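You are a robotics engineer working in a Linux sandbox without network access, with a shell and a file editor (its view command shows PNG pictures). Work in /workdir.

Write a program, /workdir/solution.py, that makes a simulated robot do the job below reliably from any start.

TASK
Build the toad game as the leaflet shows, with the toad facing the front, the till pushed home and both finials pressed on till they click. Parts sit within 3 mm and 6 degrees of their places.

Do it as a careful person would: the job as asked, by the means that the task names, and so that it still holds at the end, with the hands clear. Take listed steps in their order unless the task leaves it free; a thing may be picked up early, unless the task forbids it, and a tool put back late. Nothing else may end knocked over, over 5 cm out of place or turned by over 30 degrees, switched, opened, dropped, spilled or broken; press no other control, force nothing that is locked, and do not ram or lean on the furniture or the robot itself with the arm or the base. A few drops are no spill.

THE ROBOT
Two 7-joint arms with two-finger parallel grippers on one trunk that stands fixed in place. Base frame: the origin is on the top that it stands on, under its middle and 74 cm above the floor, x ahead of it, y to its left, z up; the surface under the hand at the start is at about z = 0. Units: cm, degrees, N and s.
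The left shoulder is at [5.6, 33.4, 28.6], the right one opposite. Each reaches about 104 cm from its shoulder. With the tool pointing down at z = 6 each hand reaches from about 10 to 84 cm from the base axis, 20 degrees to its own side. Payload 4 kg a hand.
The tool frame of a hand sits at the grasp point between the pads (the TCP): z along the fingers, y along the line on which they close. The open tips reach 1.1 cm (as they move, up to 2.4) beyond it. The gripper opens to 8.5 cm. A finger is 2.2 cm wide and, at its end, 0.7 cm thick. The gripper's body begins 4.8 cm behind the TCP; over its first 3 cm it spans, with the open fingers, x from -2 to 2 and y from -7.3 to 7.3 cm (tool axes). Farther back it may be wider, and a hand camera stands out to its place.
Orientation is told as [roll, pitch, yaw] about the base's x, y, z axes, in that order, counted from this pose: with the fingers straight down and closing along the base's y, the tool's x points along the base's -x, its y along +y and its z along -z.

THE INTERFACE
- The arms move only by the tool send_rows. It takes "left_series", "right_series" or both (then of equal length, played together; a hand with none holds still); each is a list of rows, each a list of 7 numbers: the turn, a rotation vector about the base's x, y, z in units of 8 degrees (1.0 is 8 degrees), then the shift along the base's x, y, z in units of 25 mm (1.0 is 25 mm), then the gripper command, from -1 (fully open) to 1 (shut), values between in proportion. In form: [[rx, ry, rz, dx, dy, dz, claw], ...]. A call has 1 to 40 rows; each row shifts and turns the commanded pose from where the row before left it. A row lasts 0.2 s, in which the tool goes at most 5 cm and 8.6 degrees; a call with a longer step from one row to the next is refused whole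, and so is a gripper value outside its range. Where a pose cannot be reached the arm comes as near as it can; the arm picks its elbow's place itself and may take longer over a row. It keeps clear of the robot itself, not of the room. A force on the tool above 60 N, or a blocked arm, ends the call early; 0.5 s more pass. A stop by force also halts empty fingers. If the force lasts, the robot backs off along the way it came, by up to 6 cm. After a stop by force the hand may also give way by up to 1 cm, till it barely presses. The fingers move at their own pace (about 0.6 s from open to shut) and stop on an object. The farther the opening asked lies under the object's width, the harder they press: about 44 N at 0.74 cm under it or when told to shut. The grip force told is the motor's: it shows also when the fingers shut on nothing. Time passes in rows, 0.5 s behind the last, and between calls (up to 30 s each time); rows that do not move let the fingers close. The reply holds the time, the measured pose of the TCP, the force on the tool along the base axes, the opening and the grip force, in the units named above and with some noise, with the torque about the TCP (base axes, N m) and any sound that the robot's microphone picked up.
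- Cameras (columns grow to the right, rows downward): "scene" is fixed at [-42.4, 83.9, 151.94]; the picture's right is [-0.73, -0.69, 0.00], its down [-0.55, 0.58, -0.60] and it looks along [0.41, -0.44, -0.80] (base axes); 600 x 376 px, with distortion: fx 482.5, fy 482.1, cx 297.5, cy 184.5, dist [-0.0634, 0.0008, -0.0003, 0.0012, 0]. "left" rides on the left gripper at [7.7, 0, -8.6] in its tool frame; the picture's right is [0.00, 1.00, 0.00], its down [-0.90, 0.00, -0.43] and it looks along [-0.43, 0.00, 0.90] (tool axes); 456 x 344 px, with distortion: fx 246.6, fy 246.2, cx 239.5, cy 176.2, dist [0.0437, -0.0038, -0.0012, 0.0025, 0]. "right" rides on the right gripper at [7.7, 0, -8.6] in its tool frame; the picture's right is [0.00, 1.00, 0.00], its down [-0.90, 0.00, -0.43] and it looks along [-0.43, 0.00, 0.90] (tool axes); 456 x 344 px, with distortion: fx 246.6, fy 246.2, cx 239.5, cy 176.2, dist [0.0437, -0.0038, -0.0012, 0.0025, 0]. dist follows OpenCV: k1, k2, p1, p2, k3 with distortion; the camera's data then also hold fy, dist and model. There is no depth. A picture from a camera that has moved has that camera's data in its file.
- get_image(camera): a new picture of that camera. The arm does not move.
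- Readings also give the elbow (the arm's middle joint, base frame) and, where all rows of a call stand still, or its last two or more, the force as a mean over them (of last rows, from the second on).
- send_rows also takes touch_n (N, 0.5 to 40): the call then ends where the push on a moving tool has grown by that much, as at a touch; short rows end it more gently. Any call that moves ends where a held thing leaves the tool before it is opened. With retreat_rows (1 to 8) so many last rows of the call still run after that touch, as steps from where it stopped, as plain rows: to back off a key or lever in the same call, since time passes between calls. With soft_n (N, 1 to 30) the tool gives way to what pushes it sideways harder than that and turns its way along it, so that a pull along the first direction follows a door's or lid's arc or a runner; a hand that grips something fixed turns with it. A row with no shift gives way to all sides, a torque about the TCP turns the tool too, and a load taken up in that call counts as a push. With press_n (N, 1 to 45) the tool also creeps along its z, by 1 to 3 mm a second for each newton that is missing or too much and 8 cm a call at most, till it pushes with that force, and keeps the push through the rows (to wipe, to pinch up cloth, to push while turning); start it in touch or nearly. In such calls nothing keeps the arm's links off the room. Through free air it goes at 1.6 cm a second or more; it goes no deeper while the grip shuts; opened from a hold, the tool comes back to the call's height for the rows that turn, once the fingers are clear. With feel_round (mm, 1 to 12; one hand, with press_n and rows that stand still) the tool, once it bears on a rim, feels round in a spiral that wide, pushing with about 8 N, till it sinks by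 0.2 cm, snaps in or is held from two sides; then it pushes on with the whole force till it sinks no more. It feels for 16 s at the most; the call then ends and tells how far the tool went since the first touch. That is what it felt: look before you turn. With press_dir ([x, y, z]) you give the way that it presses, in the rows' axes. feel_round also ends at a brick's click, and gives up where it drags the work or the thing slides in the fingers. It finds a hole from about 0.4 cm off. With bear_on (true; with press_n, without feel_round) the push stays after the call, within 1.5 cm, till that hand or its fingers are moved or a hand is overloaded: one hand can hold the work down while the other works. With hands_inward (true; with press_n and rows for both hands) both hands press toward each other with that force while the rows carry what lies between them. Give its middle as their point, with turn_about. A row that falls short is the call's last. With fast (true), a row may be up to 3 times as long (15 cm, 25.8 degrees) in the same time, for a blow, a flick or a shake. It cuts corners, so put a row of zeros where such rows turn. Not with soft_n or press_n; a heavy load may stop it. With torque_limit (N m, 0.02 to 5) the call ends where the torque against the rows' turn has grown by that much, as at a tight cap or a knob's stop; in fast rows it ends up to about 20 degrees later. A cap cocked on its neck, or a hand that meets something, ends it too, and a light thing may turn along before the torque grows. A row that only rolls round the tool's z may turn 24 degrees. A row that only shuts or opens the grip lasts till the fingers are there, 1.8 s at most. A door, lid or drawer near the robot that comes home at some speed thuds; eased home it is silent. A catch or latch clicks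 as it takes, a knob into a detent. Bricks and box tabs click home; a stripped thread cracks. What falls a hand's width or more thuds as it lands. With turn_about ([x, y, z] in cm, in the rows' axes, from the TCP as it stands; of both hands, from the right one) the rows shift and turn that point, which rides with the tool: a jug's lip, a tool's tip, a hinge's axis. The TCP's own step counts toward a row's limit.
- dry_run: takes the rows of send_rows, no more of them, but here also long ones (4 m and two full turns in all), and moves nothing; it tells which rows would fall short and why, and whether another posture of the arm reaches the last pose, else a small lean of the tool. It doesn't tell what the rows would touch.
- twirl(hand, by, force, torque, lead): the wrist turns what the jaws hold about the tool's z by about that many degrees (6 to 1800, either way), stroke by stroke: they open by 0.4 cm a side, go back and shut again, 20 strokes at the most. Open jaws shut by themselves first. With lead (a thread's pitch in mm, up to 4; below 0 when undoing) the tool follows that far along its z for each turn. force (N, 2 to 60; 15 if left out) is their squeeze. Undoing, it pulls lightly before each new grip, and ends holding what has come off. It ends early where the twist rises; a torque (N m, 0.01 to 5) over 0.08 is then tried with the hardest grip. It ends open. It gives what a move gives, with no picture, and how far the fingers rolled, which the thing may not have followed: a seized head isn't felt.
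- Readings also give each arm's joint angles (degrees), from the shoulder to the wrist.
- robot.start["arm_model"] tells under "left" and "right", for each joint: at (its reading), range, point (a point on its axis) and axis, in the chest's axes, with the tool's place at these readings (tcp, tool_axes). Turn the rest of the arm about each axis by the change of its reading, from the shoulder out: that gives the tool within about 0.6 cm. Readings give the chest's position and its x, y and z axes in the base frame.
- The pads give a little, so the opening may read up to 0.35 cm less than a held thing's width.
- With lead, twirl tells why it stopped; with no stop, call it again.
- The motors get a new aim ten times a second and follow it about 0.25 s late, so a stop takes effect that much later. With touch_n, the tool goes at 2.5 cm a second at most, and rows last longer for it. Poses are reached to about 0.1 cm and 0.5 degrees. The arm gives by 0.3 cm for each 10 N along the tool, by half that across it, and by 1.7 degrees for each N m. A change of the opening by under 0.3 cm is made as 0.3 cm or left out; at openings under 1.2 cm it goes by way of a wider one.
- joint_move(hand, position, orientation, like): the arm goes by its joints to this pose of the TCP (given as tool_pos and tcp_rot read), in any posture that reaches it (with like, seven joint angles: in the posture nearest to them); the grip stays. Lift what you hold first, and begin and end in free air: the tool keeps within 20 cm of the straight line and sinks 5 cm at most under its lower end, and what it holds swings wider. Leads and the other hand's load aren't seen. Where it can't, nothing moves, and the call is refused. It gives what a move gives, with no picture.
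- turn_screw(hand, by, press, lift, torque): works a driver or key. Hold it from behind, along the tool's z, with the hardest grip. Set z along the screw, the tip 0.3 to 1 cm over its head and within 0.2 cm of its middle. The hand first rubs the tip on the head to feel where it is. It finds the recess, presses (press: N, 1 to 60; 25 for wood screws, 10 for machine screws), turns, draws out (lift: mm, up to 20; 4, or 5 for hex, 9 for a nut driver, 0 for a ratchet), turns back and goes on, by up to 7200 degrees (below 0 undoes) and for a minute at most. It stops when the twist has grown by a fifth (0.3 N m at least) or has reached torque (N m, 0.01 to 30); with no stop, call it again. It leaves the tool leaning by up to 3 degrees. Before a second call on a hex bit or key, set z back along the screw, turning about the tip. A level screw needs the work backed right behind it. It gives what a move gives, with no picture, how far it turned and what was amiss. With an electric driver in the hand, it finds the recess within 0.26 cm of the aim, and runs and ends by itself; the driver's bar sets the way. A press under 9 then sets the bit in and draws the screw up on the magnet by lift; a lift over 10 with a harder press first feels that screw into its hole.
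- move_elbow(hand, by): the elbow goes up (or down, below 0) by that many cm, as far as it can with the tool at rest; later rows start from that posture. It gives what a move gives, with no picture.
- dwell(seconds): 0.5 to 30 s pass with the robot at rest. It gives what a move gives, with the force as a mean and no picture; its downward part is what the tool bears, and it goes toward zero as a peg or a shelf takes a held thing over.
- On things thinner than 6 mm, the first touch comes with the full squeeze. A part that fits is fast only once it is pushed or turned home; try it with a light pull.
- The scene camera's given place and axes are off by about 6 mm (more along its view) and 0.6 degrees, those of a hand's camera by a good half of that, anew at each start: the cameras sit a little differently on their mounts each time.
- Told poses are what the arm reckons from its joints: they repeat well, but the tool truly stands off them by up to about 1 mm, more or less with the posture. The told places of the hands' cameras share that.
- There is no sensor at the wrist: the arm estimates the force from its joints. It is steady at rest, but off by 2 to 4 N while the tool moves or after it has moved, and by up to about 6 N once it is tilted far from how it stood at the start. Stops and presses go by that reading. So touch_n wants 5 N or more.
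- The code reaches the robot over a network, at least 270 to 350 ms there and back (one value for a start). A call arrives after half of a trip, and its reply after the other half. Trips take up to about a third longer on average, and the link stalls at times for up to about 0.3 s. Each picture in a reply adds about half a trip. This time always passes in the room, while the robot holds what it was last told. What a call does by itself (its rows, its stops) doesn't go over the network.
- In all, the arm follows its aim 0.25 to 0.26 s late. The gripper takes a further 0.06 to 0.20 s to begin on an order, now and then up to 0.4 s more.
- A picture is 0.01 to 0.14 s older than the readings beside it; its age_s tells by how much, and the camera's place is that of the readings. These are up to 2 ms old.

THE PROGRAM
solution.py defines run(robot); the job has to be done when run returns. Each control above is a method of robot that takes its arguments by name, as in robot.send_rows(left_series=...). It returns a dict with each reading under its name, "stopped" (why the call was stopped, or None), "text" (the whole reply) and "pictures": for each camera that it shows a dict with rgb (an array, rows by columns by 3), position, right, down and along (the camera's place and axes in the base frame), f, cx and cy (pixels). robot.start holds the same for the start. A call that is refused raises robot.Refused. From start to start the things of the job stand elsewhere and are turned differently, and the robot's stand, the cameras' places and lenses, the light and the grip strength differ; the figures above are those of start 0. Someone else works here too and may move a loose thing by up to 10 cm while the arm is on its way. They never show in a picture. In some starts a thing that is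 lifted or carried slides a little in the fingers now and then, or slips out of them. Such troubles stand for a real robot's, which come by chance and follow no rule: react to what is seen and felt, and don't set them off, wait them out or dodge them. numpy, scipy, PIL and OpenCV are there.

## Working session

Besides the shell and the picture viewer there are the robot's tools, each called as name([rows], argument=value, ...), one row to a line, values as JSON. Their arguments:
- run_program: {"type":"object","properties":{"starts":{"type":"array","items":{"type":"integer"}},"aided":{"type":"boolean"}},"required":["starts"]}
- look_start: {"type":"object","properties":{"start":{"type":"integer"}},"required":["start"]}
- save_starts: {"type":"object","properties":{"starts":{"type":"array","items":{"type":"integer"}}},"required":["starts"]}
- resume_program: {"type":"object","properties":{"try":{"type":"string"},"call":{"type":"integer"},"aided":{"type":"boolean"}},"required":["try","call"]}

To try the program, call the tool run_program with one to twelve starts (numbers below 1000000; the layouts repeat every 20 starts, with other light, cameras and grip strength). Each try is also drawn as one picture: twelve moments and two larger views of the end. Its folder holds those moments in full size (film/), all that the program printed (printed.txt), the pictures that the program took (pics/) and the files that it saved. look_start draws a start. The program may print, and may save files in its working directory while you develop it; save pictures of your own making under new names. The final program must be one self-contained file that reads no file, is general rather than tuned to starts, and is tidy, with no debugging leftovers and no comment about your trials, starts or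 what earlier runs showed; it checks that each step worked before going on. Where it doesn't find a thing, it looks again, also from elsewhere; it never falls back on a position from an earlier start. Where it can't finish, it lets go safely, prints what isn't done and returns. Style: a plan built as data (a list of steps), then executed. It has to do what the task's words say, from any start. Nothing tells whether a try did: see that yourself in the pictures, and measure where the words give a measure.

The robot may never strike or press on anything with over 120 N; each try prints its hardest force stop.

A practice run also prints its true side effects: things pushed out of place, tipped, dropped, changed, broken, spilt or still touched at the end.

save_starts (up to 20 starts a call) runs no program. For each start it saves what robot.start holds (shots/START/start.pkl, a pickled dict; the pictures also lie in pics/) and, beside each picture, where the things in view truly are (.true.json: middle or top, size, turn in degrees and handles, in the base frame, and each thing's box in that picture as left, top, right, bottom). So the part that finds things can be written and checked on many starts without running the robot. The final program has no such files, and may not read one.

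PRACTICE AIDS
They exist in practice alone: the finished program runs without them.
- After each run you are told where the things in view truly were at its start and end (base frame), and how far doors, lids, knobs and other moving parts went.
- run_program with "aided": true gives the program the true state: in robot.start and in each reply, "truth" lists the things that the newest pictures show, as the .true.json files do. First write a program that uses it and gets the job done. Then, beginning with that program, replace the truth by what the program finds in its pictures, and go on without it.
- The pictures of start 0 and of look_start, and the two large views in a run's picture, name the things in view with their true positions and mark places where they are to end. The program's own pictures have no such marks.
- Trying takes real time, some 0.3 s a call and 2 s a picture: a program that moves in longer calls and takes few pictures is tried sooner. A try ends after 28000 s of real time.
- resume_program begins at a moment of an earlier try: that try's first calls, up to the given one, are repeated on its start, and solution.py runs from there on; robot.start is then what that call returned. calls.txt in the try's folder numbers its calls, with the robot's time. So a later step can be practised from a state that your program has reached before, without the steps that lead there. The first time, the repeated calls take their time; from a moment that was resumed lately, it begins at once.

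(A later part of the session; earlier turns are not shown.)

```bash
cd /workdir && cat src/o_build.py
```

```text
MOST_TRIES = 24     # for one step
MOST_TIME = 3600    # seconds for the whole job


class Hopeless(Exception):
    """The job can't be finished."""


def as_closed(grip, meant, closed):
    """A grip as it turns out where the fingers close a little off the pose that was meant."""
    return grip._replace(tool=grip.tool @ shift(apply(inv(meant), closed[:3, 3]) * (1, 0, 1)))


class Builder(Workshop):
    """Carries out the steps of a plan."""

    def __init__(self, robot, plan):
        super().__init__(robot)
        self.plan, self.doubted = plan, set()
        self.actions = {
            "set in": self.set_in, "slide down": self.slide_down, "slide in": self.slide_in,
            "check facing": self.check_facing, "press down": partial(self.press, forces=[12]),
            "click on": self.click_on, "push home": self.push_home}

    def planner(self, part, step, cabinet=None):
        return Planner(self.scene, self.arms, part, step, self.scene.cabinet if cabinet is None else cabinet)

    @property
    def holder(self):
        return next((arm for arm in self.arms if arm.part), None)

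    @property
    def clicked(self):
        """Whether a click has been heard since a part was last picked up."""
        return any(arm.clicked for arm in self.arms)

    def undone(self):
        fitted = self.scene.fitted
        return [step for step in self.plan if step.name not in fitted or not fitted[step.name].fast]

    def build(self):
        """Works through the plan. It is done when a last look shows every part in its seat."""
        tries = Counter()
        while max(tries.values(), default=0) < MOST_TRIES and max(arm.clock for arm in self.arms) < MOST_TIME:
            step = next(iter(self.undone()), None)
            name = step.name if step else "last look"
            try:
                if not self.surveyed:
                    if tries:
                        self.withdraw()
                    self.survey()
                if any(thing.lost for thing in [*self.scene.loose, self.scene.furnishing["cabinet"]]):
                    self.regain()
                    continue
                if step:
                    self.advance(step)
                else:
                    self.review()
                    if not self.undone():
                        return
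            except (Setback, self.robot.Refused) as setback:
                print(f"{name}: {setback}")
            tries[name] += 1
        raise Hopeless(f"no progress with the {name}")

    def advance(self, step):
        """Brings a step on by one carry, or makes its part fast once it is in."""
        if step.name in self.scene.fitted:
            self.actions[step.finish](step)
            self.scene.fitted[step.name].fast = True
        elif arm := self.holder or self.fetch(step):
            try:
                self.deliver(arm, step)
            except Askew as setback:
                print(f"{step.name}: {setback}")
                self.set_aside(self.holder)

    def withdraw(self):
        """Lets go of what is still held and takes the hands clear."""
        for _ in range(3):
            with suppress(Setback, self.robot.Refused):
                if self.holder:
                    self.set_aside(self.holder)
        for arm in self.arms * 2:
            with suppress(Setback, self.robot.Refused):
                self.park(arm)

    # Checking the work

    def regain(self):
        """Finds again what has been moved or has fallen. A fall may have hit the game, or ended in a seat."""
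        scene, cabinet = self.scene, self.scene.furnishing["cabinet"]
        if cabinet.lost:
            self.find_cabinet()
        if scene.fitted and any(part.lost and length(part.middle[:2] - cabinet.middle[:2]) < 14 + part.shape.radius
                                and part.middle[2] > DECK for part in scene.loose):
            self.review()
        lost = [part for part in scene.loose if part.lost]
        scene.loose = [part for part in scene.loose if not part.lost]
        scene.mistakes += lost
        self.search([part.middle for part in lost])
        for step, part in itertools.product(self.plan, list(scene.loose)):
            seated = part.lies_as(Fitted(step.kind, step.seat, cabinet), 0.25, 6)
            if seated and step.name not in {*scene.fitted, *self.doubted}:
                scene.seat_part(step.name, part, step.seat, not step.finish)
                self.doubted.add(step.name)

    def front_views(self):
        cabinet = self.scene.furnishing["cabinet"]
        yaws = heading(cabinet.pose[:3, 1]) + np.array([-45, 45])
        return self.views_round(self.looker(cabinet.middle), cabinet.middle, 28, yaws)

    def check_facing(self, step):
        """A square foot also fits its socket turned. Then the part counts as loose, to be taken out again."""
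        scene, views = self.scene, self.front_views()
        for view in views:
            self.track_cabinet(view)
        fitted = scene.fitted.pop(step.name)
        turned = [Thing(step.kind, fitted.pose @ turn(Z, angle)) for angle in range(0, 360, 90)]
        merits = [scene.refine(part, views) * max(scene.agreement(part, views).score, 1) for part in turned]
        if max(merits) > 1.1 * merits[0]:
            scene.loose.append(turned[np.argmax(merits)])
            raise Setback("it doesn't face the front")
        scene.fitted[step.name] = fitted

    def review(self):
        """Looks the game over from both sides of its front."""
        scene, views = self.scene, self.front_views()
        self.inspect(views)
        offsets = scene.offsets(views)
        for step in filter(lambda step: step.name in offsets, self.plan):
            if step.insert == "slide in":
                scene.fitted[step.name].fast = offsets[step.name][1] > -0.2
            elif step.insert == "set in" and length(offsets[step.name]) > 0.5:
                scene.unseat(step.name)

    def inspect(self, views):
        """Strikes from the fitted parts those that the views don't show in their seats."""
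        for view in views:
            self.track_cabinet(view)
        for name, part in list(self.scene.fitted.items()):
            if self.scene.gone(part, views):
                self.scene.unseat(name)

    # Taking and leaving parts

    def fetch(self, step):
        """Picks up a part for a step and gives the arm that holds it; or prepares for that and gives None."""
        parts = [part for part in self.scene.loose if part.kind is step.kind]
        on_game = [part for part in parts if self.scene.ground(part.middle) == DECK]
        planners = [self.planner(part, step) for part in on_game or parts]
        if not planners:
            return self.look_for(step.kind)
        if not planners[0].can_seat():
            return self.make_room(planners[0].part, step)
        ways = (cheapest(planner.carry(planner.part.pose, carries) for planner in planners) for carries in (1, 2, 3))
        carry = next(filter(None, ways), None) or cheapest(planner.salvage() for planner in planners)
        if not carry:
            return self.drag(planners[0])
        with self.scene.attempt(carry.arm, carry.source.pose @ carry.grip.tool):
            self.pick_up(carry)
        return carry.arm

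    def look_for(self, kind):
        """Searches the whole table for a part, a few times at the most."""
        for _ in range(3):
            self.search()
            if kind not in self.scene.missing() or any(part.kind is kind for part in self.scene.loose):
                return
        raise Hopeless(f"a {kind.name} can't be found")

    def pick_up(self, carry):
        arm, part, grip, opening = carry.arm, carry.part, carry.grip, carry.source.opening
        part.pose = carry.source.pose
        tool = part.pose @ grip.tool
        out, obstacles = way_out(tool), self.scene.bodies()
        back = next((back for back in (8, 10, 12, 15) if room([shift(back * out) @ tool], OPEN, obstacles) > 0.4), 18)
        self.give_turn(arm)
        arm.opening, arm.clicked, arm.other.clicked = OPEN, False, False
        self.transit(arm, shift(back * out) @ tool)
        self.confirm(part, arm.look())
        tool = part.pose @ grip.tool
        tips = apply(tool, gripper_shapes(round(opening, 1))[0].corners)
        above = min(np.max(apply(part.pose, part.shape.corners) @ out) - np.min(tips @ out) + 0.6, 8)
        arm.set_fingers(opening)
        arm.close_in(shift(above * out) @ tool)
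        arm.feel(tool, 0.5, TOUCH + 1)
        if arm.at(tool, 0.25):
            arm.set_fingers(SHUT)
        closed = arm.tool
        if arm.fits(grip):
            arm.glide(shift(2.5 * out) @ arm.sent, 0.7)
            if arm.gap > EMPTY and not arm.fits(grip):
                arm.feel(closed)
        if not arm.fits(grip):
            part.lost = True
            arm.set_fingers(opening)
            arm.move(8 * out)
            raise Setback(f"the fingers didn't get hold of the {part.kind.name}")
        arm.part, arm.grip = part, as_closed(grip, tool, closed)
        arm.move(5 * Z, 1.5)

    def confirm(self, part, view):
        """Measures a part from close by, and makes sure that it and its neighbours haven't been moved."""
        before = part.middle
        for other in self.scene.loose:
            other.lost = length(other.middle - before) < 16 and self.scene.gone(other, [view])
        support = self.scene.refine(part, [view])
        moved = length(part.middle - before) > 0.6
        part.lost |= support < (0.45 if moved else 0.2)
        if moved or any(other.lost for other in self.scene.loose):
            raise Setback("a part isn't where it was seen")
        if part.shape in WALLS and slope(part.pose[:3, 2]) < 10:    # one view from above tells its ends badly
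            along = part.pose[:3, 0]
            part.pose = shift((before - part.middle) @ along * along) @ part.pose

    def deliver(self, arm, step):
        """Takes the part in a hand to its seat, or to where it can be taken anew."""
        part = arm.part
        if "red" in part.kind.colours and not arm.grip.rough:
            self.track_part(arm, arm.look())
        planner = self.planner(part, step)
        target = next(filter(None, (planner.onward(arm, arm.grip, carries) for carries in (1, 2, 3))), None)
        if not target:
            raise Askew(f"the {part.kind.name} can't be brought on as it is held")
        if target.place != "seat":
            return (self.set_down if target.place == "table" else self.hand_over)(arm, target)
        seat = inv(self.scene.cabinet) @ target.pose
        self.give_turn(arm)
        with self.scene.attempt(arm, target.pose @ arm.grip.tool):
            self.actions[step.insert](arm, step, seat)
        self.scene.seat_part(step.name, part, seat, not step.finish)
        self.release(arm, target.opening)
        if step.insert == "slide in":
            arm.move(-2 * self.scene.cabinet[:3, 1], 0.8)
        arm.move(3 * Z, 0.8)
        arm.go(raised(arm.sent, OVER_GAME))
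        arm.set_fingers(OPEN)
        self.inspect([arm.look()])

    def release(self, arm, opening):
        arm.part = None
        arm.set_fingers(opening)

    def set_aside(self, arm):
        target = self.planner(arm.part, None).riddance(arm, arm.grip)
        if not target:
            raise Setback("there is no place to set the part down")
        self.set_down(arm, target)

    def set_down(self, arm, target):
        part, tool = arm.part, target.pose @ arm.grip.tool
        self.give_turn(arm)
        self.transit(arm, shift(0, 0, 2 + part.shape.radius) @ tool)
        arm.feel(shift(0, 0, -0.8) @ tool, 0.5)
        part.lost = True
        self.release(arm, target.opening)
        arm.move(7 * way_out(tool), 1.5)
        self.explore(part.middle)
        self.search([part.middle])

    def hand_over(self, giver, target):
        """Holds a part out, and lets go of it once the other hand has it."""
        def aside(arm, tool):
            return shift(0, 14 * arm.outward, 0) @ tool @ shift(0, 0, -8)

        part, taker = giver.part, giver.other
        self.give_turn(giver)
        self.transit(giver, target.pose @ giver.grip.tool)
        part.pose = part.pose @ target.twin
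        taker.opening = OPEN
        self.transit(taker, aside(taker, part.pose @ target.grip.tool))
        taker.go(part.pose @ target.grip.tool @ shift(0, 0, -8), 2)
        seen, found = settle(part, [taker.look()], (0.3, 0.3, 0.3, 3, 3, 3), hands([giver.tool], giver.gap))
        tool = (seen if found.support > 0.65 else part.pose) @ target.grip.tool
        taker.set_fingers(target.opening)
        taker.feel(tool, 0.5, TOUCH + 3)
        if taker.at(tool, 0.4):
            taker.set_fingers(SHUT)
        if taker.fits(target.grip):
            self.release(giver, giver.gap + 1.6)
            taker.part, taker.grip = part, as_closed(target.grip, tool, taker.tool)
        idle = giver if taker.part else taker
        idle.set_fingers(max(idle.opening, target.opening))
        clear = aside(idle, idle.sent)
        idle.go(idle.sent @ shift(0, 0, -8), 1.5)
        idle.go(clear)
        self.park(idle)
        if idle is taker:
            raise Askew(f"the {part.kind.name} couldn't be handed over")

    # Bringing parts into their seats

    def aim(self, arm, seat, offset):
        """The tool's pose that puts the part in its seat, but for an offset in the cabinet's frame."""
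        return self.scene.cabinet @ shift(offset) @ seat @ arm.grip.tool

    def sight(self, arm, follow=True, glimpse=False):
        view = arm.look()
        self.track_cabinet(view, glimpse=glimpse)
        if not arm.fits(arm.grip):
            raise Askew(f"the {arm.part.kind.name} has shifted in the fingers")
        if follow and "red" in arm.part.kind.colours:
            self.track_part(arm, view)

    def short_by(self, arm, seat, back=Z):
        """How far each corner of the part in the hand still is from its seat, along a direction of the cabinet."""
        part = inv(self.scene.cabinet) @ arm.tool @ inv(arm.grip.tool)
        return (apply(part, arm.part.shape.corners) - apply(seat, arm.part.shape.corners)) @ back

    def set_in(self, arm, step, seat):
        """Lowers a small part into its socket or onto its pin. A touch on the rim tells how deep it then has to go."""
        gate = step.gates[0][2]
        self.transit(arm, self.aim(arm, seat, max(gate + 2, 18.5 - seat[2, 3]) * Z))
        for side in 1, -1, 1:
            self.sight(arm)
            beside = side * np.array(step.beside)
            arm.go(self.aim(arm, seat, beside + (gate + 1.6) * Z))
            arm.feel(self.aim(arm, seat, beside + (gate - 0.7) * Z))
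            slid = self.short_by(arm, seat).mean() - gate
            if -0.4 < slid < 1.4:
                arm.grip = arm.grip._replace(tool=arm.grip.tool @ shift(slid * arm.tool[2, :3]))
                arm.move(GAP * Z)
                self.sight(arm)
                arm.close_in(self.aim(arm, seat, (gate + GAP) * Z))
                arm.feel(self.aim(arm, seat, -0.4 * Z))
                if self.short_by(arm, seat).mean() > 0.28:
                    arm.press(10, feel_round=2)
                    arm.feel(shift(0, 0, -gate - 1) @ arm.sent)
                if self.short_by(arm, seat).mean() < 0.28:
                    return
            arm.move(2.5 * Z, 1)
        raise Askew(f"the {step.name} won't go in")

    def slide_down(self, arm, step, seat):
        """Threads a wall's ends into their grooves and slides it down to the deck."""
        leaning = seat @ turn(Y, 1 - len(step.gates))       # a side wall's top keeps off the tall groove's bottom
        self.transit(arm, self.aim(arm, leaning, step.gates[0] + 3.5 * Z))
        self.sight(arm)
        for gate in step.gates:
            if not any(self.thread(arm, leaning, gate, width) for width in (0.12, 0.18, 0.18, 0.25)):
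                raise Askew(f"the {step.name} won't enter its grooves")
        for _ in range(4):
            arm.feel(self.aim(arm, seat, -0.8 * Z), 0.5, TOUCH + 2)
            left = self.short_by(arm, seat).mean()
            if left < 2.2:
                return
            arm.glide(self.aim(arm, seat, (left + 0.5) * Z), 0.4, touch_n=2 * TOUCH)
            self.sight(arm)
        raise Askew(f"the {step.name} sticks in its grooves")

    def thread(self, arm, seat, gate, width):
        """Wriggles a wall's foot down into the mouths of its grooves; backs out if it won't enter."""
        arm.feel(self.aim(arm, seat, gate + 1.1 * Z), 0.5)
        self.sight(arm)
        arm.go(self.aim(arm, seat, gate + 0.4 * Z))
        angles, heights = np.linspace(0, 10 * np.pi, 40), np.linspace(0.3, -0.8, 40)
        wriggles = [shift(width * np.sin(angle), width * np.cos(angle), 0) @ turn(Z, 3.5 * width * np.sin(1.4 * angle))
                    for angle in angles]
        arm.play([self.aim(arm, seat @ wriggle, gate + height * Z) for wriggle, height in zip(wriggles, heights)],
                 touch_n=TOUCH + 3)
        arm.feel(self.aim(arm, seat, gate - 1.6 * Z))
        self.sight(arm, follow=gate[2] > 5)     # lower down, the posts hide the wall's end
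        depth = gate[2] - self.short_by(arm, seat)
        if depth.min() < 0.8:
            arm.move((depth.max() + 1.1) * Z, 0.7)
        return depth.min() >= 0.8

    def slide_in(self, arm, step, seat):
        """Lines the till up before its opening and slides it nearly home."""
        for rise in 0, 0, -0.25, 0.25:
            gate = step.gates[0] + rise * Z
            self.transit(arm, self.aim(arm, seat, gate + (0, 2.3, 14)))     # the front corners show beside the till
            self.sight(arm)
            arm.go(self.aim(arm, seat, gate - GAP * Y + 12 * Z))
            arm.go(self.aim(arm, seat, gate - GAP * Y + 2 * Z))
            self.track_part(arm, arm.look())
            try:
                if self.enter(arm, seat, gate):
                    arm.feel(self.aim(arm, seat, (0, -AJAR, 0.1)), 0.4, TOUCH + 5)
                    self.track_cabinet(arm.look(), glimpse=True)
                    if self.short_by(arm, seat, -Y).mean() < 2.5:
                        return
            finally:
                if arm.part and self.short_by(arm, seat, -Y).mean() >= 2.5:
                    arm.glide(self.aim(arm, seat, gate - GAP * Y), 0.5)
        raise Askew("the till won't go in")

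    def enter(self, arm, seat, gate):
        """Leads one corner of the till into the opening, lays it against the side and swings the other in."""
        cocked = seat @ about((5, 6, 0), turn(Z, 4))
        for pose, offset, guarded in ((cocked, (-0.3, -GAP, 0), True), (cocked, (-0.3, 0.45, 0), True),
                                      (cocked, (0.17, 0.45, 0), False), (seat, (0.15, 0.45, 0), True),
                                      (seat, (0.03, 1.6, 0), True)):
            goal = self.aim(arm, pose, gate + offset)
            arm.feel(goal, 0.25) if guarded else arm.glide(goal, 0.15)
            if not arm.at(goal, 0.3, 1.5):
                return False
        self.sight(arm, glimpse=True)
        return self.short_by(arm, seat, -Y).mean() < -gate[1] - 1

    def bring_fingertips(self, poses, lift):
        """Takes the handier arm's shut fingers to above the easiest of some poses; gives that arm and pose."""
        obstacles = self.scene.bodies()
        arm, pose = min(itertools.product(self.arms, poses), key=lambda pair: (
            pair[0].strain(pair[1]) + 2 * pair[0].parked + apart(pair[0].tool, pair[1])[1] / 90
            - 20 * room([shift(0, 0, 0.3) @ pair[1]], SHUT, obstacles, 0.2)))
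        self.give_turn(arm)
        arm.opening = SHUT
        self.transit(arm, shift(0, 0, lift) @ pose)
        return arm, pose

    def press(self, step, forces):
        """Presses a part down at each of its tops. It counts as loose if it then stands too high or too low."""
        part = self.scene.fitted[step.name]
        if any(abs(self.press_top(part, top, forces)) > slack for top, slack in part.kind.tops):
            self.scene.unseat(step.name)
            self.doubted.add(step.name)
            raise Setback("it doesn't sit at the height of its seat")

    def click_on(self, step):
        """Presses a part on till it has clicked, which it may already have done as it was set in."""
        for forces in (25, 45), (45,):
            self.press(step, forces)
            if self.clicked:
                return
        print(f"{step.name}: it sits at the height of its seat, but no click was heard")

    def press_top(self, part, top, forces):
        """Presses with the shut fingers, harder till the part clicks. A touch then tells how high it still stands."""
        tips = shift(apply(part.pose, top) + fingertip(SHUT) * Z)
        arm, pose = self.bring_fingertips([tips @ turn(Z, yaw) @ DOWN for yaw in range(0, 360, 30)], 5)
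        pressing = grounded(gripper_shapes(SHUT)[0], pose, [part])
        arm.set_fingers(SHUT)

        def height():
            arm.feel(shift(0, 0, -1) @ pressing)
            return (arm.tool - pressing)[2, 3]

        found = height()
        for force in forces if found > -0.6 else []:
            arm.press(force, 6)
            found = height()
            if self.clicked:
                break
        arm.glide(shift(0, 0, 1.5) @ arm.sent, 1)
        arm.go(raised(arm.sent, OVER_GAME))
        return found

    def push_home(self, step):
        """Pushes on the till's knob with the shut fingers, a little past where it is home."""
        till = self.scene.fitted[step.name].pose
        inward = till[:3, 1]
        arm, start = self.bring_fingertips([till @ shift(0, -6.3, 0.8 + fingertip(SHUT)) @ turn(Z, yaw) @ DOWN
                                            for yaw in (-90, 90)], 10)
        arm.go(start, 0.5, touch_n=TOUCH + 3)
        arm.glide(shift(2.9 * inward) @ start, 0.25, touch_n=30)
        arm.move(-1.5 * inward, 0.8)
        arm.go(raised(arm.sent, OVER_GAME))

    # Making room

    def drag(self, planner):
        """Slides a wall that can't be gripped where it lies to where it can."""
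        drag, planner.part.lost = planner.dragging(), True
        if not drag:
            raise Setback("the part can't be reached")
        arm, start = drag.arm, drag.way[0]
        self.give_turn(arm)
        arm.opening = SPREAD
        with self.scene.attempt(arm, start):
            self.transit(arm, shift(0, 0, 8) @ start)
        arm.feel(shift(0, 0, -1) @ start, 0.5)
        touch = shift(0, 0, (arm.tool - start)[2, 3])
        planner.part.pose = drag.landing
        arm.play([touch @ tool for tool in [start] * 3 + drag.way], press_n=8, press_dir=[0, 0, -1])
        arm.move(8 * Z, 1.5)

    def make_room(self, till, step):
        """Pushes the cabinet back a little, if something stands in the till's way."""
        scene = self.scene
        for distance in np.arange(1, 4.6, 0.5):
            planner = self.planner(till, step, scene.cabinet @ shift(0, distance, 0))
            if clearance([Body(CABINET, planner.cabinet)], planner.around, 1) > 0.3 and planner.can_seat():
                break
        else:
            raise Setback("there is no room at the seat")
        pushers = [(arm, scene.cabinet @ shift(0, -10.1, 4.7 + fingertip(OPEN)) @ turn(Z, yaw) @ DOWN)
                   for arm in self.arms for yaw in (-90, 90)]
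        arm, tool = min(pushers, key=lambda pusher: pusher[0].strain(pusher[1]) + pusher[0].parked
                        - 10 * room([shift(-0.8 * scene.cabinet[:3, 1]) @ pusher[1]], OPEN, planner.around))
        inward = scene.cabinet[:3, 1]
        self.give_turn(arm)
        arm.opening = OPEN
        self.transit(arm, shift(10 * Z - 0.8 * inward) @ tool)
        self.track_cabinet(arm.look())
        arm.go(shift(-0.8 * inward) @ tool, 0.5, touch_n=TOUCH + 3)
        arm.glide(shift((distance + 0.2) * inward) @ tool, 0.3, touch_n=25)
        arm.move(-0.8 * inward)
        arm.move(10 * Z)
        scene.furnishing["cabinet"].lost = True


def run(robot):
    builder = Builder(robot, PLAN)
    try:
        builder.build()
        outcome = "The toad game is built."
    except Exception as trouble:    # whatever it is, the hands still have to let go and get clear
        undone = [step.name for step in builder.undone()] or ["the last look"]
        outcome = f"Giving up: {trouble}. Not done: {', '.join(undone)}."
    builder.withdraw()
    print(outcome)
```

```bash
cd /workdir && export OMP_NUM_THREADS=1 && cat build.py | head -40; cat src/m_plan.py
```

```text
import sys,glob,os
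files=sorted(glob.glob('/workdir/src/*.py'))
if 'final' in sys.argv: files=[f for f in files if 'z_dev' not in f]
files.sort(key=lambda f:os.path.basename(f).replace('c2_','c_z'))
text='\n\n\n'.join(open(f).read().strip('\n') for f in files)+'\n'
compile(text,'solution.py','exec'); open('/workdir/solution.py','w').write(text); print(len(text.split('\n')),'lines')
# ---------------------------------------------------------------------------
# Choosing grips and ways
# ---------------------------------------------------------------------------

# A way to take or leave a part: its pose and the fingers' opening there. It is
# left on the "table", in its "seat" or in the other "hand", which takes a twin of it by a grip.
Hold = namedtuple("Hold", "cost pose opening place twin grip", defaults=["table", None, None])
Carry = namedtuple("Carry", "cost arm part grip source")
Drag = namedtuple("Drag", "cost arm way landing")
LIFTS = (0.4, 1.5, 3, 6, 10)
FARTHEST = 32       # how far a hand goes over to the other's side if it must
STEEPEST = 56       # the most that the hand leans near the table
AJAR = 0.8          # how far from home the till is let go
GAP = 0.35          # between a part and the cabinet when they are lined up
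SPREAD = 3.0        # the fingers' opening when they drag a wall
MOST_STRAIN = 12


def cheapest(options):
    return min(filter(None, options), key=lambda option: option.cost, default=None)


def hands(tools, gap):
    return [Body(shape, tool) for tool in tools for shape in gripper_shapes(round(gap, 1))]


def room(tools, gap, obstacles, enough=0.6):
    """How far the hand stays from the table and the obstacles at these poses; its body needs more."""
    least = enough
    for shape, margin in zip(gripper_shapes(round(gap, 1)), (0, 0.35)):
        bodies = [Body(shape, tool) for tool in tools]
        least = min(least, clearance(bodies, obstacles, enough + margin) - margin,
                    min(lowest(*body) for body in bodies) - margin)
    return least


def way_out(tool):
    """The steepest direction in which the open fingers leave a part without pushing it."""
    return unit(Z - tool[2, 1] * tool[:3, 1])


def pinches(shape, pose):
    """Rough grips from above for a part that lies any way: wherever the pads would meet it at opposite points.

    A small part turns to suit the fingers, so for it slanting and shallow grips count too, as a last resort.
    """
    tilts, leans, most_doubt = ([0], (0, -25, 25), 0) if shape in WALLS else ((0, -20, 20), range(-42, 43, 14), 8)
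    points, centres = apply(pose, shape.skin), (apply(pose, shape.middle), crown(shape, pose) - 0.4 * Z)
    axes = [(turn(Z, yaw) @ turn(X, tilt))[:3, 1] for yaw in range(0, 360, 15) for tilt in tilts]
    axes += [*pose[:3, :3].T, *-pose[:3, :3].T]
    for centre, axis, lean, side, depth in itertools.product(centres, axes, leans, (0, -0.9, 0.9), (1, 0.2)):
        level = turn(Z, heading(axis) - 90)
        tips = shift(centre) @ align(level[:3, 1], axis) @ level @ turn(Y, lean) @ DOWN @ shift(side, 0, depth)
        local = apply(inv(tips), points)
        local, *beside = (local[(np.abs(local[:, 0] - x) < 1) & (local[:, 2] < 0)] for x in (0, -0.35, 0.35))
        if all(map(len, [local, *beside])) and 2 * EMPTY < (width := np.ptp(local[:, 1])) < OPEN - 0.5:
            near, far = (local[way * local[:, 1] > np.max(way * local[:, 1]) - 0.06, ::2] for way in (-1, 1))
            slant = length(np.max([near.min(0) - far.max(0), far.min(0) - near.max(0)], 0).clip(0)) / width
            taper = abs(np.ptp(beside[0][:, 1]) - np.ptp(beside[1][:, 1]))
            bite = -max(near[:, 1].min(), far[:, 1].min())
            doubt = 10 * max(0, slant - 0.15) + np.clip(10 * taper - 3.5, 0, 2) + 25 * max(0, 0.3 - bite)
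            if doubt <= most_doubt:
                tool = tips @ shift(0, local[:, 1].max() - width / 2, -fingertip(width))
                yield Grip(inv(pose) @ tool, width, (8 + doubt if doubt else 3) + width + abs(side) - depth, True)


class Planner:
    """Finds how a part gets to its seat: straight, or set down or handed over on the way.

    It remembers what it has worked out, so it serves for one state of the scene only.
    """

    def __init__(self, scene, arms, part, step, cabinet):
        self.arms, self.part, self.step, self.cabinet, self.misses = arms, part, step, cabinet, scene.misses
        self.around = scene.bodies(part, scene.furnishing["cabinet"], *scene.fitted.values()) + [Body(STAND, SAME)]
        self.obstacles = self.around + [Body(shape, cabinet @ place) for shape, place in scene.game()]
        self.known = {}

    def remembered(self, work, *arguments):
        key = work.__name__, *(item.round(2).tobytes() if isinstance(item, np.ndarray) else item for item in arguments)
            self.known[key] = work(*arguments)

    def bother(self, arm, tool):
        """The cost of bringing a hand down to a pose: its strain there and above, and the failures there so far."""
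        failures = sum(1 + (other is arm) for other, miss in self.misses if within(tool, miss, 1, 20))
        return max(arm.strain(tool), arm.strain(raised(tool, OVER_GAME))) + failures

    def hold(self, arm, pose, grip):
        """How the hand takes or leaves the part at this pose, from above; None if it can't."""
        tool = pose @ grip.tool
        lean = slope(-tool[:3, 2])
        if lean > STEEPEST or room([tool], grip.width, self.obstacles) < 0.06:
            return None
        way = [shift(lift * way_out(tool)) @ tool for lift in LIFTS]
        for play in 0.8, 0.5, 0.3, 0.15:
            opening = min(grip.width + 2 * play, OPEN)
            free = room(way, opening, self.obstacles + [Body(self.part.shape, pose)])
            if free > min(0.5 * play, 0.25) and room([tool], opening, self.obstacles) > 0.04:
                cost = self.bother(arm, tool) + (lean / 40) ** 2 + 0.3 / free
                return Hold(cost + 2 * abs(tool[2, 1]), pose, opening) if cost < MOST_STRAIN else None
        return None

    def seating(self, arm, grip):
        """The best way to bring the part, so held, into its seat."""
        def option(seat):
            if self.part.shape is not TILL:
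                hold = self.hold(arm, self.cabinet @ seat, grip)
                return hold and hold._replace(place="seat")
            way = [self.cabinet @ shift(np.add(self.step.gates[0], (0, y, 0))) @ seat for y in (-GAP, 1, 3, 6 - AJAR)]
            first, last = self.hold(arm, way[0], grip), self.hold(arm, way[-1], grip)
            free = clearance([Body(TILL, pose) for pose in way], self.around, 1)
            if first and last and free > 0.2:
                return Hold(max(first.cost, last.cost) + 0.3 / free, self.cabinet @ seat, last.opening, "seat")
            return None

        return None if grip.rough else cheapest(option(self.step.seat @ twin) for twin in self.part.kind.twins)

    def can_seat(self):
        return any(self.onward(arm, grip, 1) for arm in self.arms for grip in self.part.kind.grips)

    def spots(self, arm):
        """Free places on an arm's side of the table, the roomy and near ones first."""
        places = np.array(list(itertools.product(range(15, 56, 4), arm.outward * np.arange(-12, 61, 4), [0.0])))
        free = np.min([shape.distance(apply(inv(pose), places + 0.4 * Z)) for shape, pose in self.obstacles], 0)
        feet = np.vstack([apply(pose, shape.corners)[:, :2] for shape, pose in self.obstacles])
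        sides = ConvexHull(feet).equations      # the table reaches at least as far as the things on it
        free = np.minimum(free, 4 - np.max(places[:, :2] @ sides[:, :2].T + sides[:, 2], axis=1))
        free -= min(self.part.shape.radius, 6)
        merit = np.minimum(free, 6) - 0.12 * length(places - self.part.middle) - 0.2 * np.abs(places[:, 0] - 39)
        chosen = []
        for index in np.argsort(-merit):
            if free[index] > 0 and all(length(places[index] - place) > 9 for place in chosen):
                chosen.append(places[index])
        return chosen[:4]

    def layings(self, arm, grip, rotation):
        """Ways to set the part down so turned, each with the pose in which it then comes to rest."""
        kind, rest = self.part.kind, resting(self.part.shape, rotation)
        back = -(rest @ grip.tool)[:3, 2]
        rock = np.clip(slope(back) - 42, 0, kind.steady if slope(rest[:3, 2]) < 1 else 0)
        rocked = shift(0, 0, 0.1) @ resting(kind.shape, turn(unit(np.cross(back, Z)), rock) @ rotation)
        for spot in self.remembered(self.spots, arm) if slope(back) - rock < STEEPEST else []:
            places = [shift(spot) @ turn(Z, angle) for angle in range(0, 360, 45)]
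            options = [(self.hold(arm, place @ rocked, grip), place @ rest) for place in places
                       if clearance([Body(kind.shape, place @ rest)], self.obstacles, 1.1) > 1]
            yield from sorted((option for option in options if option[0]), key=lambda option: option[0].cost)

    def staging(self, arm, grip, carries):
        """Where to set down the part, so held, to get it to its seat in so many more carries."""
        best = None
        for rotation, _ in self.part.kind.rests:
            for hold, landing in itertools.islice(self.layings(arm, grip, rotation), 10):
                if carry := self.remembered(self.carry, landing, carries):
                    best = cheapest([best, hold._replace(cost=hold.cost + carry.cost / 2)])
                    if carry.cost < 3 * carries:
                        break
            if best:
                break
        return best

    def riddance(self, arm, grip):
        """Where to set down the part at all: as it can lie, or else as it hangs from the hand."""
        for rotation, _ in self.part.kind.rests:
            for hold, _ in self.layings(arm, grip, rotation):
                return hold
        hanging, opening = resting(self.part.shape, DOWN @ inv(grip.tool)), min(grip.width + 1.6, OPEN)
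        poses = [shift(spot) @ turn(Z, yaw) @ hanging for spot in self.spots(arm) for yaw in range(0, 360, 45)]
        costs = [arm.strain(pose @ grip.tool) - 10 * clearance(hands([pose @ grip.tool], opening), self.obstacles, 1)
                 for pose in poses]
        return cheapest(Hold(cost, pose, opening) for cost, pose in zip(costs, poses))

    def handover(self, giver, grip):
        """Where to hold out the part so that the other hand takes it by a grip that serves for the seat."""
        taker, opening, options = giver.other, 4.0, []
        giving = hands([grip.tool @ shift(0, 0, -back) for back in (0, 4, 8)], min(grip.width + 1.6, OPEN))
        for wanted, twin in itertools.product(self.part.kind.grips, self.part.kind.twins):
            tool = twin @ wanted.tool
            taking = hands([tool @ shift(0, 0, -back) for back in (0, 4, 8)], opening)
            if not options and self.onward(taker, wanted, 1) and clearance(taking, giving, 2.1) > 2:
                spread = align(tool[:3, 2] - grip.tool[:3, 2], giver.outward * Y)
                for y, roll in itertools.product((-20, 0, 20), range(0, 360, 45)):
                    pose = shift(38, y, 26) @ turn(Y, roll) @ spread @ shift(-self.part.shape.middle)
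                    bodies = [Body(shape, pose @ place) for shape, place in [*giving, *taking, (self.part.shape, SAME)]]
                    if min(lowest(*body) for body in bodies) > 5 and clearance(bodies, self.obstacles, 3.1) > 3:
                        cost = giver.strain(pose @ grip.tool) + taker.strain(pose @ tool) + pose[2, :3] @ tool[:3, 2]
                        options.append(Hold(cost + 4, pose, opening, "hand", twin, wanted))
        return cheapest(option for option in options if option.cost < MOST_STRAIN)

    def onward(self, arm, grip, carries):
        """Where the part, so held, is to go next to be in its seat after so many carries."""
        key = arm, grip.tool.round(2).tobytes(), grip.rough, carries
            self.known[key] = self.seating(arm, grip) if carries == 1 else self.staging(arm, grip, carries - 1)
            if carries == 2 and self.part.shape.radius > 8 and not self.known[key]:
                self.known[key] = self.handover(arm, grip)

    def carry(self, pose, carries):
        """The first of so many carries that take the part from this pose to its seat, or None."""
        takings, best = [], None
        for arm, grip in itertools.product(self.arms, self.part.kind.grips):
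            if arm.outward * pose[1, 3] > -15 and (carries > 1 or self.onward(arm, grip, 1)):
                hold = cheapest(self.hold(arm, pose @ twin, grip) for twin in self.part.kind.twins)
                takings += [Carry(hold.cost + grip.effort + arm.parked, arm, self.part, grip, hold)] if hold else []
        for taking in sorted(takings, key=lambda taking: taking.cost):
            if (not best or carries == 1) and (target := self.onward(taking.arm, taking.grip, carries)):
                best = cheapest([best, taking._replace(cost=taking.cost + target.cost)])
        return best

    def salvage(self):
        """Any way to pick the part up, if only to set it down in the open."""
        kind, pose, best = self.part.kind, self.part.pose, None
        takings = [(pose @ twin, grip) for twin in kind.twins for grip in kind.grips]
        takings += [(pose, grip) for grip in pinches(*self.part)]
        arms = [arm for arm in self.arms if arm.outward * pose[1, 3] > -FARTHEST]
        for (twin, grip), arm in itertools.product(sorted(takings, key=lambda taking: taking[1].effort), arms):
            if (not best or grip.effort < best.cost) and (hold := self.hold(arm, twin, grip)):
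                best = cheapest([best, Carry(hold.cost + grip.effort, arm, self.part, grip, hold)])
        return best

    def slides(self):
        """Ways along which the part can be slid, as lists of motions, the shortest first."""
        (shape, pose), middle = self.part, self.part.middle
        lifted = shift(0, 0, 0.3) @ pose
        overlap = min(clearance([Body(shape, lifted)], self.obstacles, 1), 0) - 0.1
        queue, motions = [(0, [(0, 0, 0)])], {}
        while queue and len(motions) < 12000:
            distance, places = heapq.heappop(queue)
            x, y, angle = place = places[-1]
            if place not in motions:
                motions[place] = shift(x, y, 0) @ about(middle, turn(Z, 6 * angle))
                if clearance([Body(shape, motions[place] @ lifted)], self.obstacles, 0.1) > overlap:
                    yield [motions[place] for place in places]
                    for step in itertools.product((-1, 0, 1), repeat=3):
                        heapq.heappush(queue, (distance + length(step), places + [tuple(np.add(place, step))]))

    def pressings(self):
        """Poses in which two fingertips come down on a wall that lies flat, each with its cost."""
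        (shape, pose), tips = self.part, np.outer((-1, 1), (SPREAD / 2 + 0.35) * Y)
        for along, across, roll, lean in itertools.product(
                (0, -3, 3, -5, 5), (0, -2, 2), range(0, 360, 90), (0, -20, 20)):
            place = shift(apply(pose, shape.middle + (along, 0, across))) @ turn(Z, heading(pose[:3, 0]) + roll)
            tool = shift(0, 0, 0.4) @ place @ turn(Y, lean) @ DOWN @ shift(0, 0, -fingertip(SPREAD))
            if (shape.distance(apply(inv(pose) @ place, tips) * (1, 0, 1)).max() < -0.3
                    and room([shift(lift * Z) @ tool for lift in LIFTS], SPREAD, self.obstacles) > 0.2):
                yield np.hypot(along, across) / 2 + abs(lean) / 15, tool

    def dragging(self):
        """How two fingertips, pressed on a fallen wall, slide it to the nearest place where it can be gripped."""
        def strain(arm, tool):
            return self.bother(arm, tool) if arm.outward * tool[1, 3] > 2 - FARTHEST else np.inf

        def open_to_hand(tool):
            return (clearance(hands([tool], OPEN), self.obstacles, 1.1) > 1
                    and min(strain(arm, tool) for arm in self.arms) < MOST_STRAIN / 2)

        (shape, pose), middle, kind = self.part, self.part.middle, self.part.kind
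        up = pose[:3, 1] * np.sign(pose[2, 1])
        if shape not in WALLS or slope(up) > 35:
            return None
        flat = shift(*middle[:2], 0) @ resting(shape, align(up, Z) @ pose)
        takers = [flat @ twin @ grip.tool for twin in kind.twins for grip in kind.grips]
        takers = [tool for tool in takers if slope(-tool[:3, 2]) < 10]
        pressers = [(cost + strain(arm, tool), arm, tool) for cost, tool in self.pressings() for arm in self.arms]
        pressers = sorted((presser for presser in pressers if presser[0] < MOST_STRAIN), key=lambda presser: presser[0])
        for way in self.slides() if pressers else []:
            if (clearance([Body(shape, way[-1] @ flat)], self.obstacles, 0.1) > 0
                    and any(open_to_hand(way[-1] @ tool) for tool in takers)):
                drags = [Drag(cost + strain(arm, way[-1] @ tool), arm, [move @ tool for move in way], way[-1] @ flat)
                         for cost, arm, tool in pressers[:24]]
                if drag := cheapest(drag for drag in drags
                                    if drag.cost < 1.5 * MOST_STRAIN and room(drag.way, SPREAD, self.obstacles) > 0.2):
                    return drag
        return None
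```

```bash
cd /workdir && cat t142.py; cat runs/046_start228/printed.txt | tail -40; ls runs | tail -14; cat t97.py
```

```text
from dev import *
from PIL import Image
np.set_printoptions(suppress=True,precision=2)
def LV(run,name,cam,gap=8.5):
    p=json.load(open(f'runs/{run}/pics/{name}.json')); p['rgb']=np.array(Image.open(f'runs/{run}/pics/{name}.png').convert('RGB'))
    v=View(p,cam,gap,None); v.rgb=p['rgb']; v.name=name; return v
if __name__=='__main__':
    cam=PV('040_start228',1).camera; cam.error=np.eye(4); run='046_start228'
    vs=[LV(run,n,cam) for n in ('002_right','030_right','032_right','035_right')]
    find_cast(vs[:1]); sc=true_scene(228); cab=sc.furnishing['cabinet']; print(calibrate(cam,vs[:1]+vs[2:],cab),cab.middle)
    views=[LV(run,n,cam) for n in ('195_right','198_right')]
    sc.loose=[p for p in sc.loose if p.kind.name not in('toad','mill','bridge')]
    sc.fitted={s.name:Fitted(s.kind,s.seat,cab) for s in PLAN[:3]}
    k=len(sc.loose); B=KINDS['bridge']
    for g in sorted(sc.guesses(resting_poses,[B],views,sc.spots(views,'brass',np.array([50,0,0]))[:1]),key=lambda g:-g.merit): print(round(g.merit,2),round(g.support,2),g.part.middle,round(slope(g.part.pose[:3,2])))
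    sc.find_parts(views,np.array([50,0,0])); p=sc.loose[-1]; print(p.kind.name,p.middle,slope(p.pose[:3,2]))
    sheet([crop(v,[p],p.middle,5) for v in views+[LV(run,'200_right',cam)]],'tmp/a.png',3)
    vs=[PV('029_start187',k) for k in (38,39)]; nxt=PV('029_start187',40); s2=nxt.scene; s2.loose=[q for q in s2.loose if not(q.kind is B and q.middle[0]>48)]
    for g in sorted(s2.guesses(resting_poses,[B],vs,s2.spots(vs,'brass',np.array([50,12,0]))[:3]),key=lambda g:-g.merit)[:6]: print(round(g.merit,2),round(g.support,2),g.part.middle,round(slope(g.part.pose[:3,2])))
right bridge: the bridge slipped out of the fingers
right bridge: the bridge can't be brought on as it is held
right finial: the finial slipped out of the fingers
right finial: the finial slipped out of the fingers
The toad game is built.
040_start236
040_start239
046_start221
046_start228
046_start306
046_start309
046_start323
046_start328
046_start336
046_start339
046_start369
046_start383
046_start395
046_start398
import sys,glob
from PIL import Image, ImageDraw
run=sys.argv[1]; ss=sys.argv[2:]
rows=[]
for s in ss:
    fs=sorted(glob.glob(f'runs/{run}_start{s}/pics/*.png'))[-2:]
    ims=[Image.open(f).convert('RGB').resize((912,688),Image.LANCZOS) for f in fs]
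    for im,f in zip(ims,fs): ImageDraw.Draw(im).text((5,5),f,fill=(255,0,0))
    W=Image.new('RGB',(1824,688))
    for i,im in enumerate(ims): W.paste(im,(912*i,0))
    W.save(f'tmp/rev_{s}.png')
```

```bash
cd /workdir && export OMP_NUM_THREADS=1 && sed -n 1,60p dev.py; grep -l "Planner(" t1*.py | tail -5
```

```text
import os,pickle,glob,json,sys,time
def load(*mods):
    for m in mods: exec(compile(open(f'/workdir/{os.environ.get("SRC","src")}/{m}.py').read(),m,'exec'),globals())
load('a_base','b_shape','c_models','c2_parts','d_view','e_scene','k_kin','l_arm','m_plan')
def pose_of(d,side):
    T=shift(d[side+'_tool_pos']); T[:3,:3]=Rotation.from_euler('xyz',d[side+'_tcp_rot'],degrees=True).as_matrix(); return T@DOWN
CAMS={}
def VW(run,n,cal=None):
    d=pickle.load(open(f'{run}/{n}.pkl','rb')); side,p=list(d['pictures'].items())[0]
    st=int(run.split('start')[-1])
    if (st,side) not in CAMS:
        f=f'{run}/start.pkl' if os.path.exists(f'{run}/start.pkl') else f'/workdir/shots/{st}/start.pkl'
        s0=pickle.load(open(f,'rb')); CAMS[st,side]=Camera(s0['pictures'][side],pose_of(s0,side))
    if cal is not None: CAMS[st,side].error=cal
    v=View(p,CAMS[st,side],d['last'][side+'_finger_gap'] if 'last' in d else 8.5)
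    v.rgb=p['rgb']; v.name=n; v.side=side; return v
def contour(shape,pose,v,outer=False):
    e=shape.edges; eye=apply(inv(pose),v.pose[:3,3]); r=unit(eye-e.points)
    a=(r*e.first).sum(1); b=(r*e.second).sum(1); k=np.flatnonzero(a*b<0)
    k=k[shape.entry(eye,e.points[k])[0]>1-.05/length(eye-e.points[k])]
    return k
def crop(v,bodies,centre,half,size=400,gain=.8):
    uv=v.project(np.array(centre,float)); h=half*246/apply(inv(v.pose),centre)[2]
    z=size/2/h; M=np.array([[z,0,size/2-z*uv[0]],[0,z,size/2-z*uv[1]]])
    im=cv2.warpAffine(v.rgb,M,(size,size),flags=cv2.INTER_CUBIC)[...,::-1]
    im=np.ascontiguousarray((255*np.clip(im/max(1,np.percentile(im,99.8)),0,1)**gain).astype(np.uint8))
    for sh,T in bodies:
        for p in v.project(apply(T,sh.edges.points[contour(sh,T,v)]))@M[:,:2].T+M[:,2]:
            cv2.circle(im,tuple(np.int32(p*8)),9,(255,40,0),-1,cv2.LINE_AA,3)
    cv2.putText(im,getattr(v,'name',''),(3,12),0,.45,(0,255,255),1); return im
def sheet(ims,out,cols=4):
    ims=list(ims)
    while len(ims)%cols: ims.append(ims[0]*0)
    cv2.imwrite(out,np.vstack([np.hstack(ims[i:i+cols]) for i in range(0,len(ims),cols)]))
SH={'toad game cabinet':CABINET,'back wall':BACK_WALL,'side wall':SIDE_WALL,'brass toad':TOAD,'brass mill':MILL,'brass bridge':BRIDGE,'score till':TILL,'brass finial':FINIAL,'toad game leaflet':LEAFLET,'brass parts board':BOARD}
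def truth_bodies(things):
    out=[]
    for t in things:
        n=t['name']; sh=SH.get(n,RACK); R=turn(Z,t['yaw']+(90 if 'rack' in n else 0))
        if 'finial' in n and t['tilt']>30: R=None
        if R is None: out.append((n,None,shift(t['centre']))); continue
        out.append((n,sh,shift(t['centre'])@R@shift(-sh.middle)))
    return out
def layout(s):
    th=[]
    for f in sorted(glob.glob(f'/workdir/shots/{s%20}/pics/*.true.json')):
        for t in json.load(open(f))['things']:
            if not any(u['name']==t['name'] and u['centre']==t['centre'] for u in th): th.append(t)
    return th
COL=dict(table=(40,60,110),wood=(120,170,220),brass=(0,255,255),cream=(220,255,220),green=(0,170,0),red=(60,0,255),paper=(255,200,200))
def classes(v):
    return np.uint8(np.clip(sum(v.chance[c][...,None]*np.array(k) for c,k in COL.items())*(.5+.5*v.open[...,None]),0,255))
class Fake:
    def __init__(s,st): s.start=pickle.load(open(f'/workdir/shots/{st}/start.pkl','rb'))
def true_scene(s):
    sc=Scene()
    for t in layout(s):
        n=t['name']; R=turn(Z,t['yaw']+(90 if 'rack' in n else 0))
        k=[k for k in [*FURNISHING.values(),*KINDS.values()] if k.name in n.replace('toad game','').replace('wall board','')][0]
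        if 'finial' in n and t['tilt']>30: R=turn(Z,t['yaw']+90)@turn(X,t['tilt'])
t100.py
t102.py
t103.py
t113.py
t115.py
```

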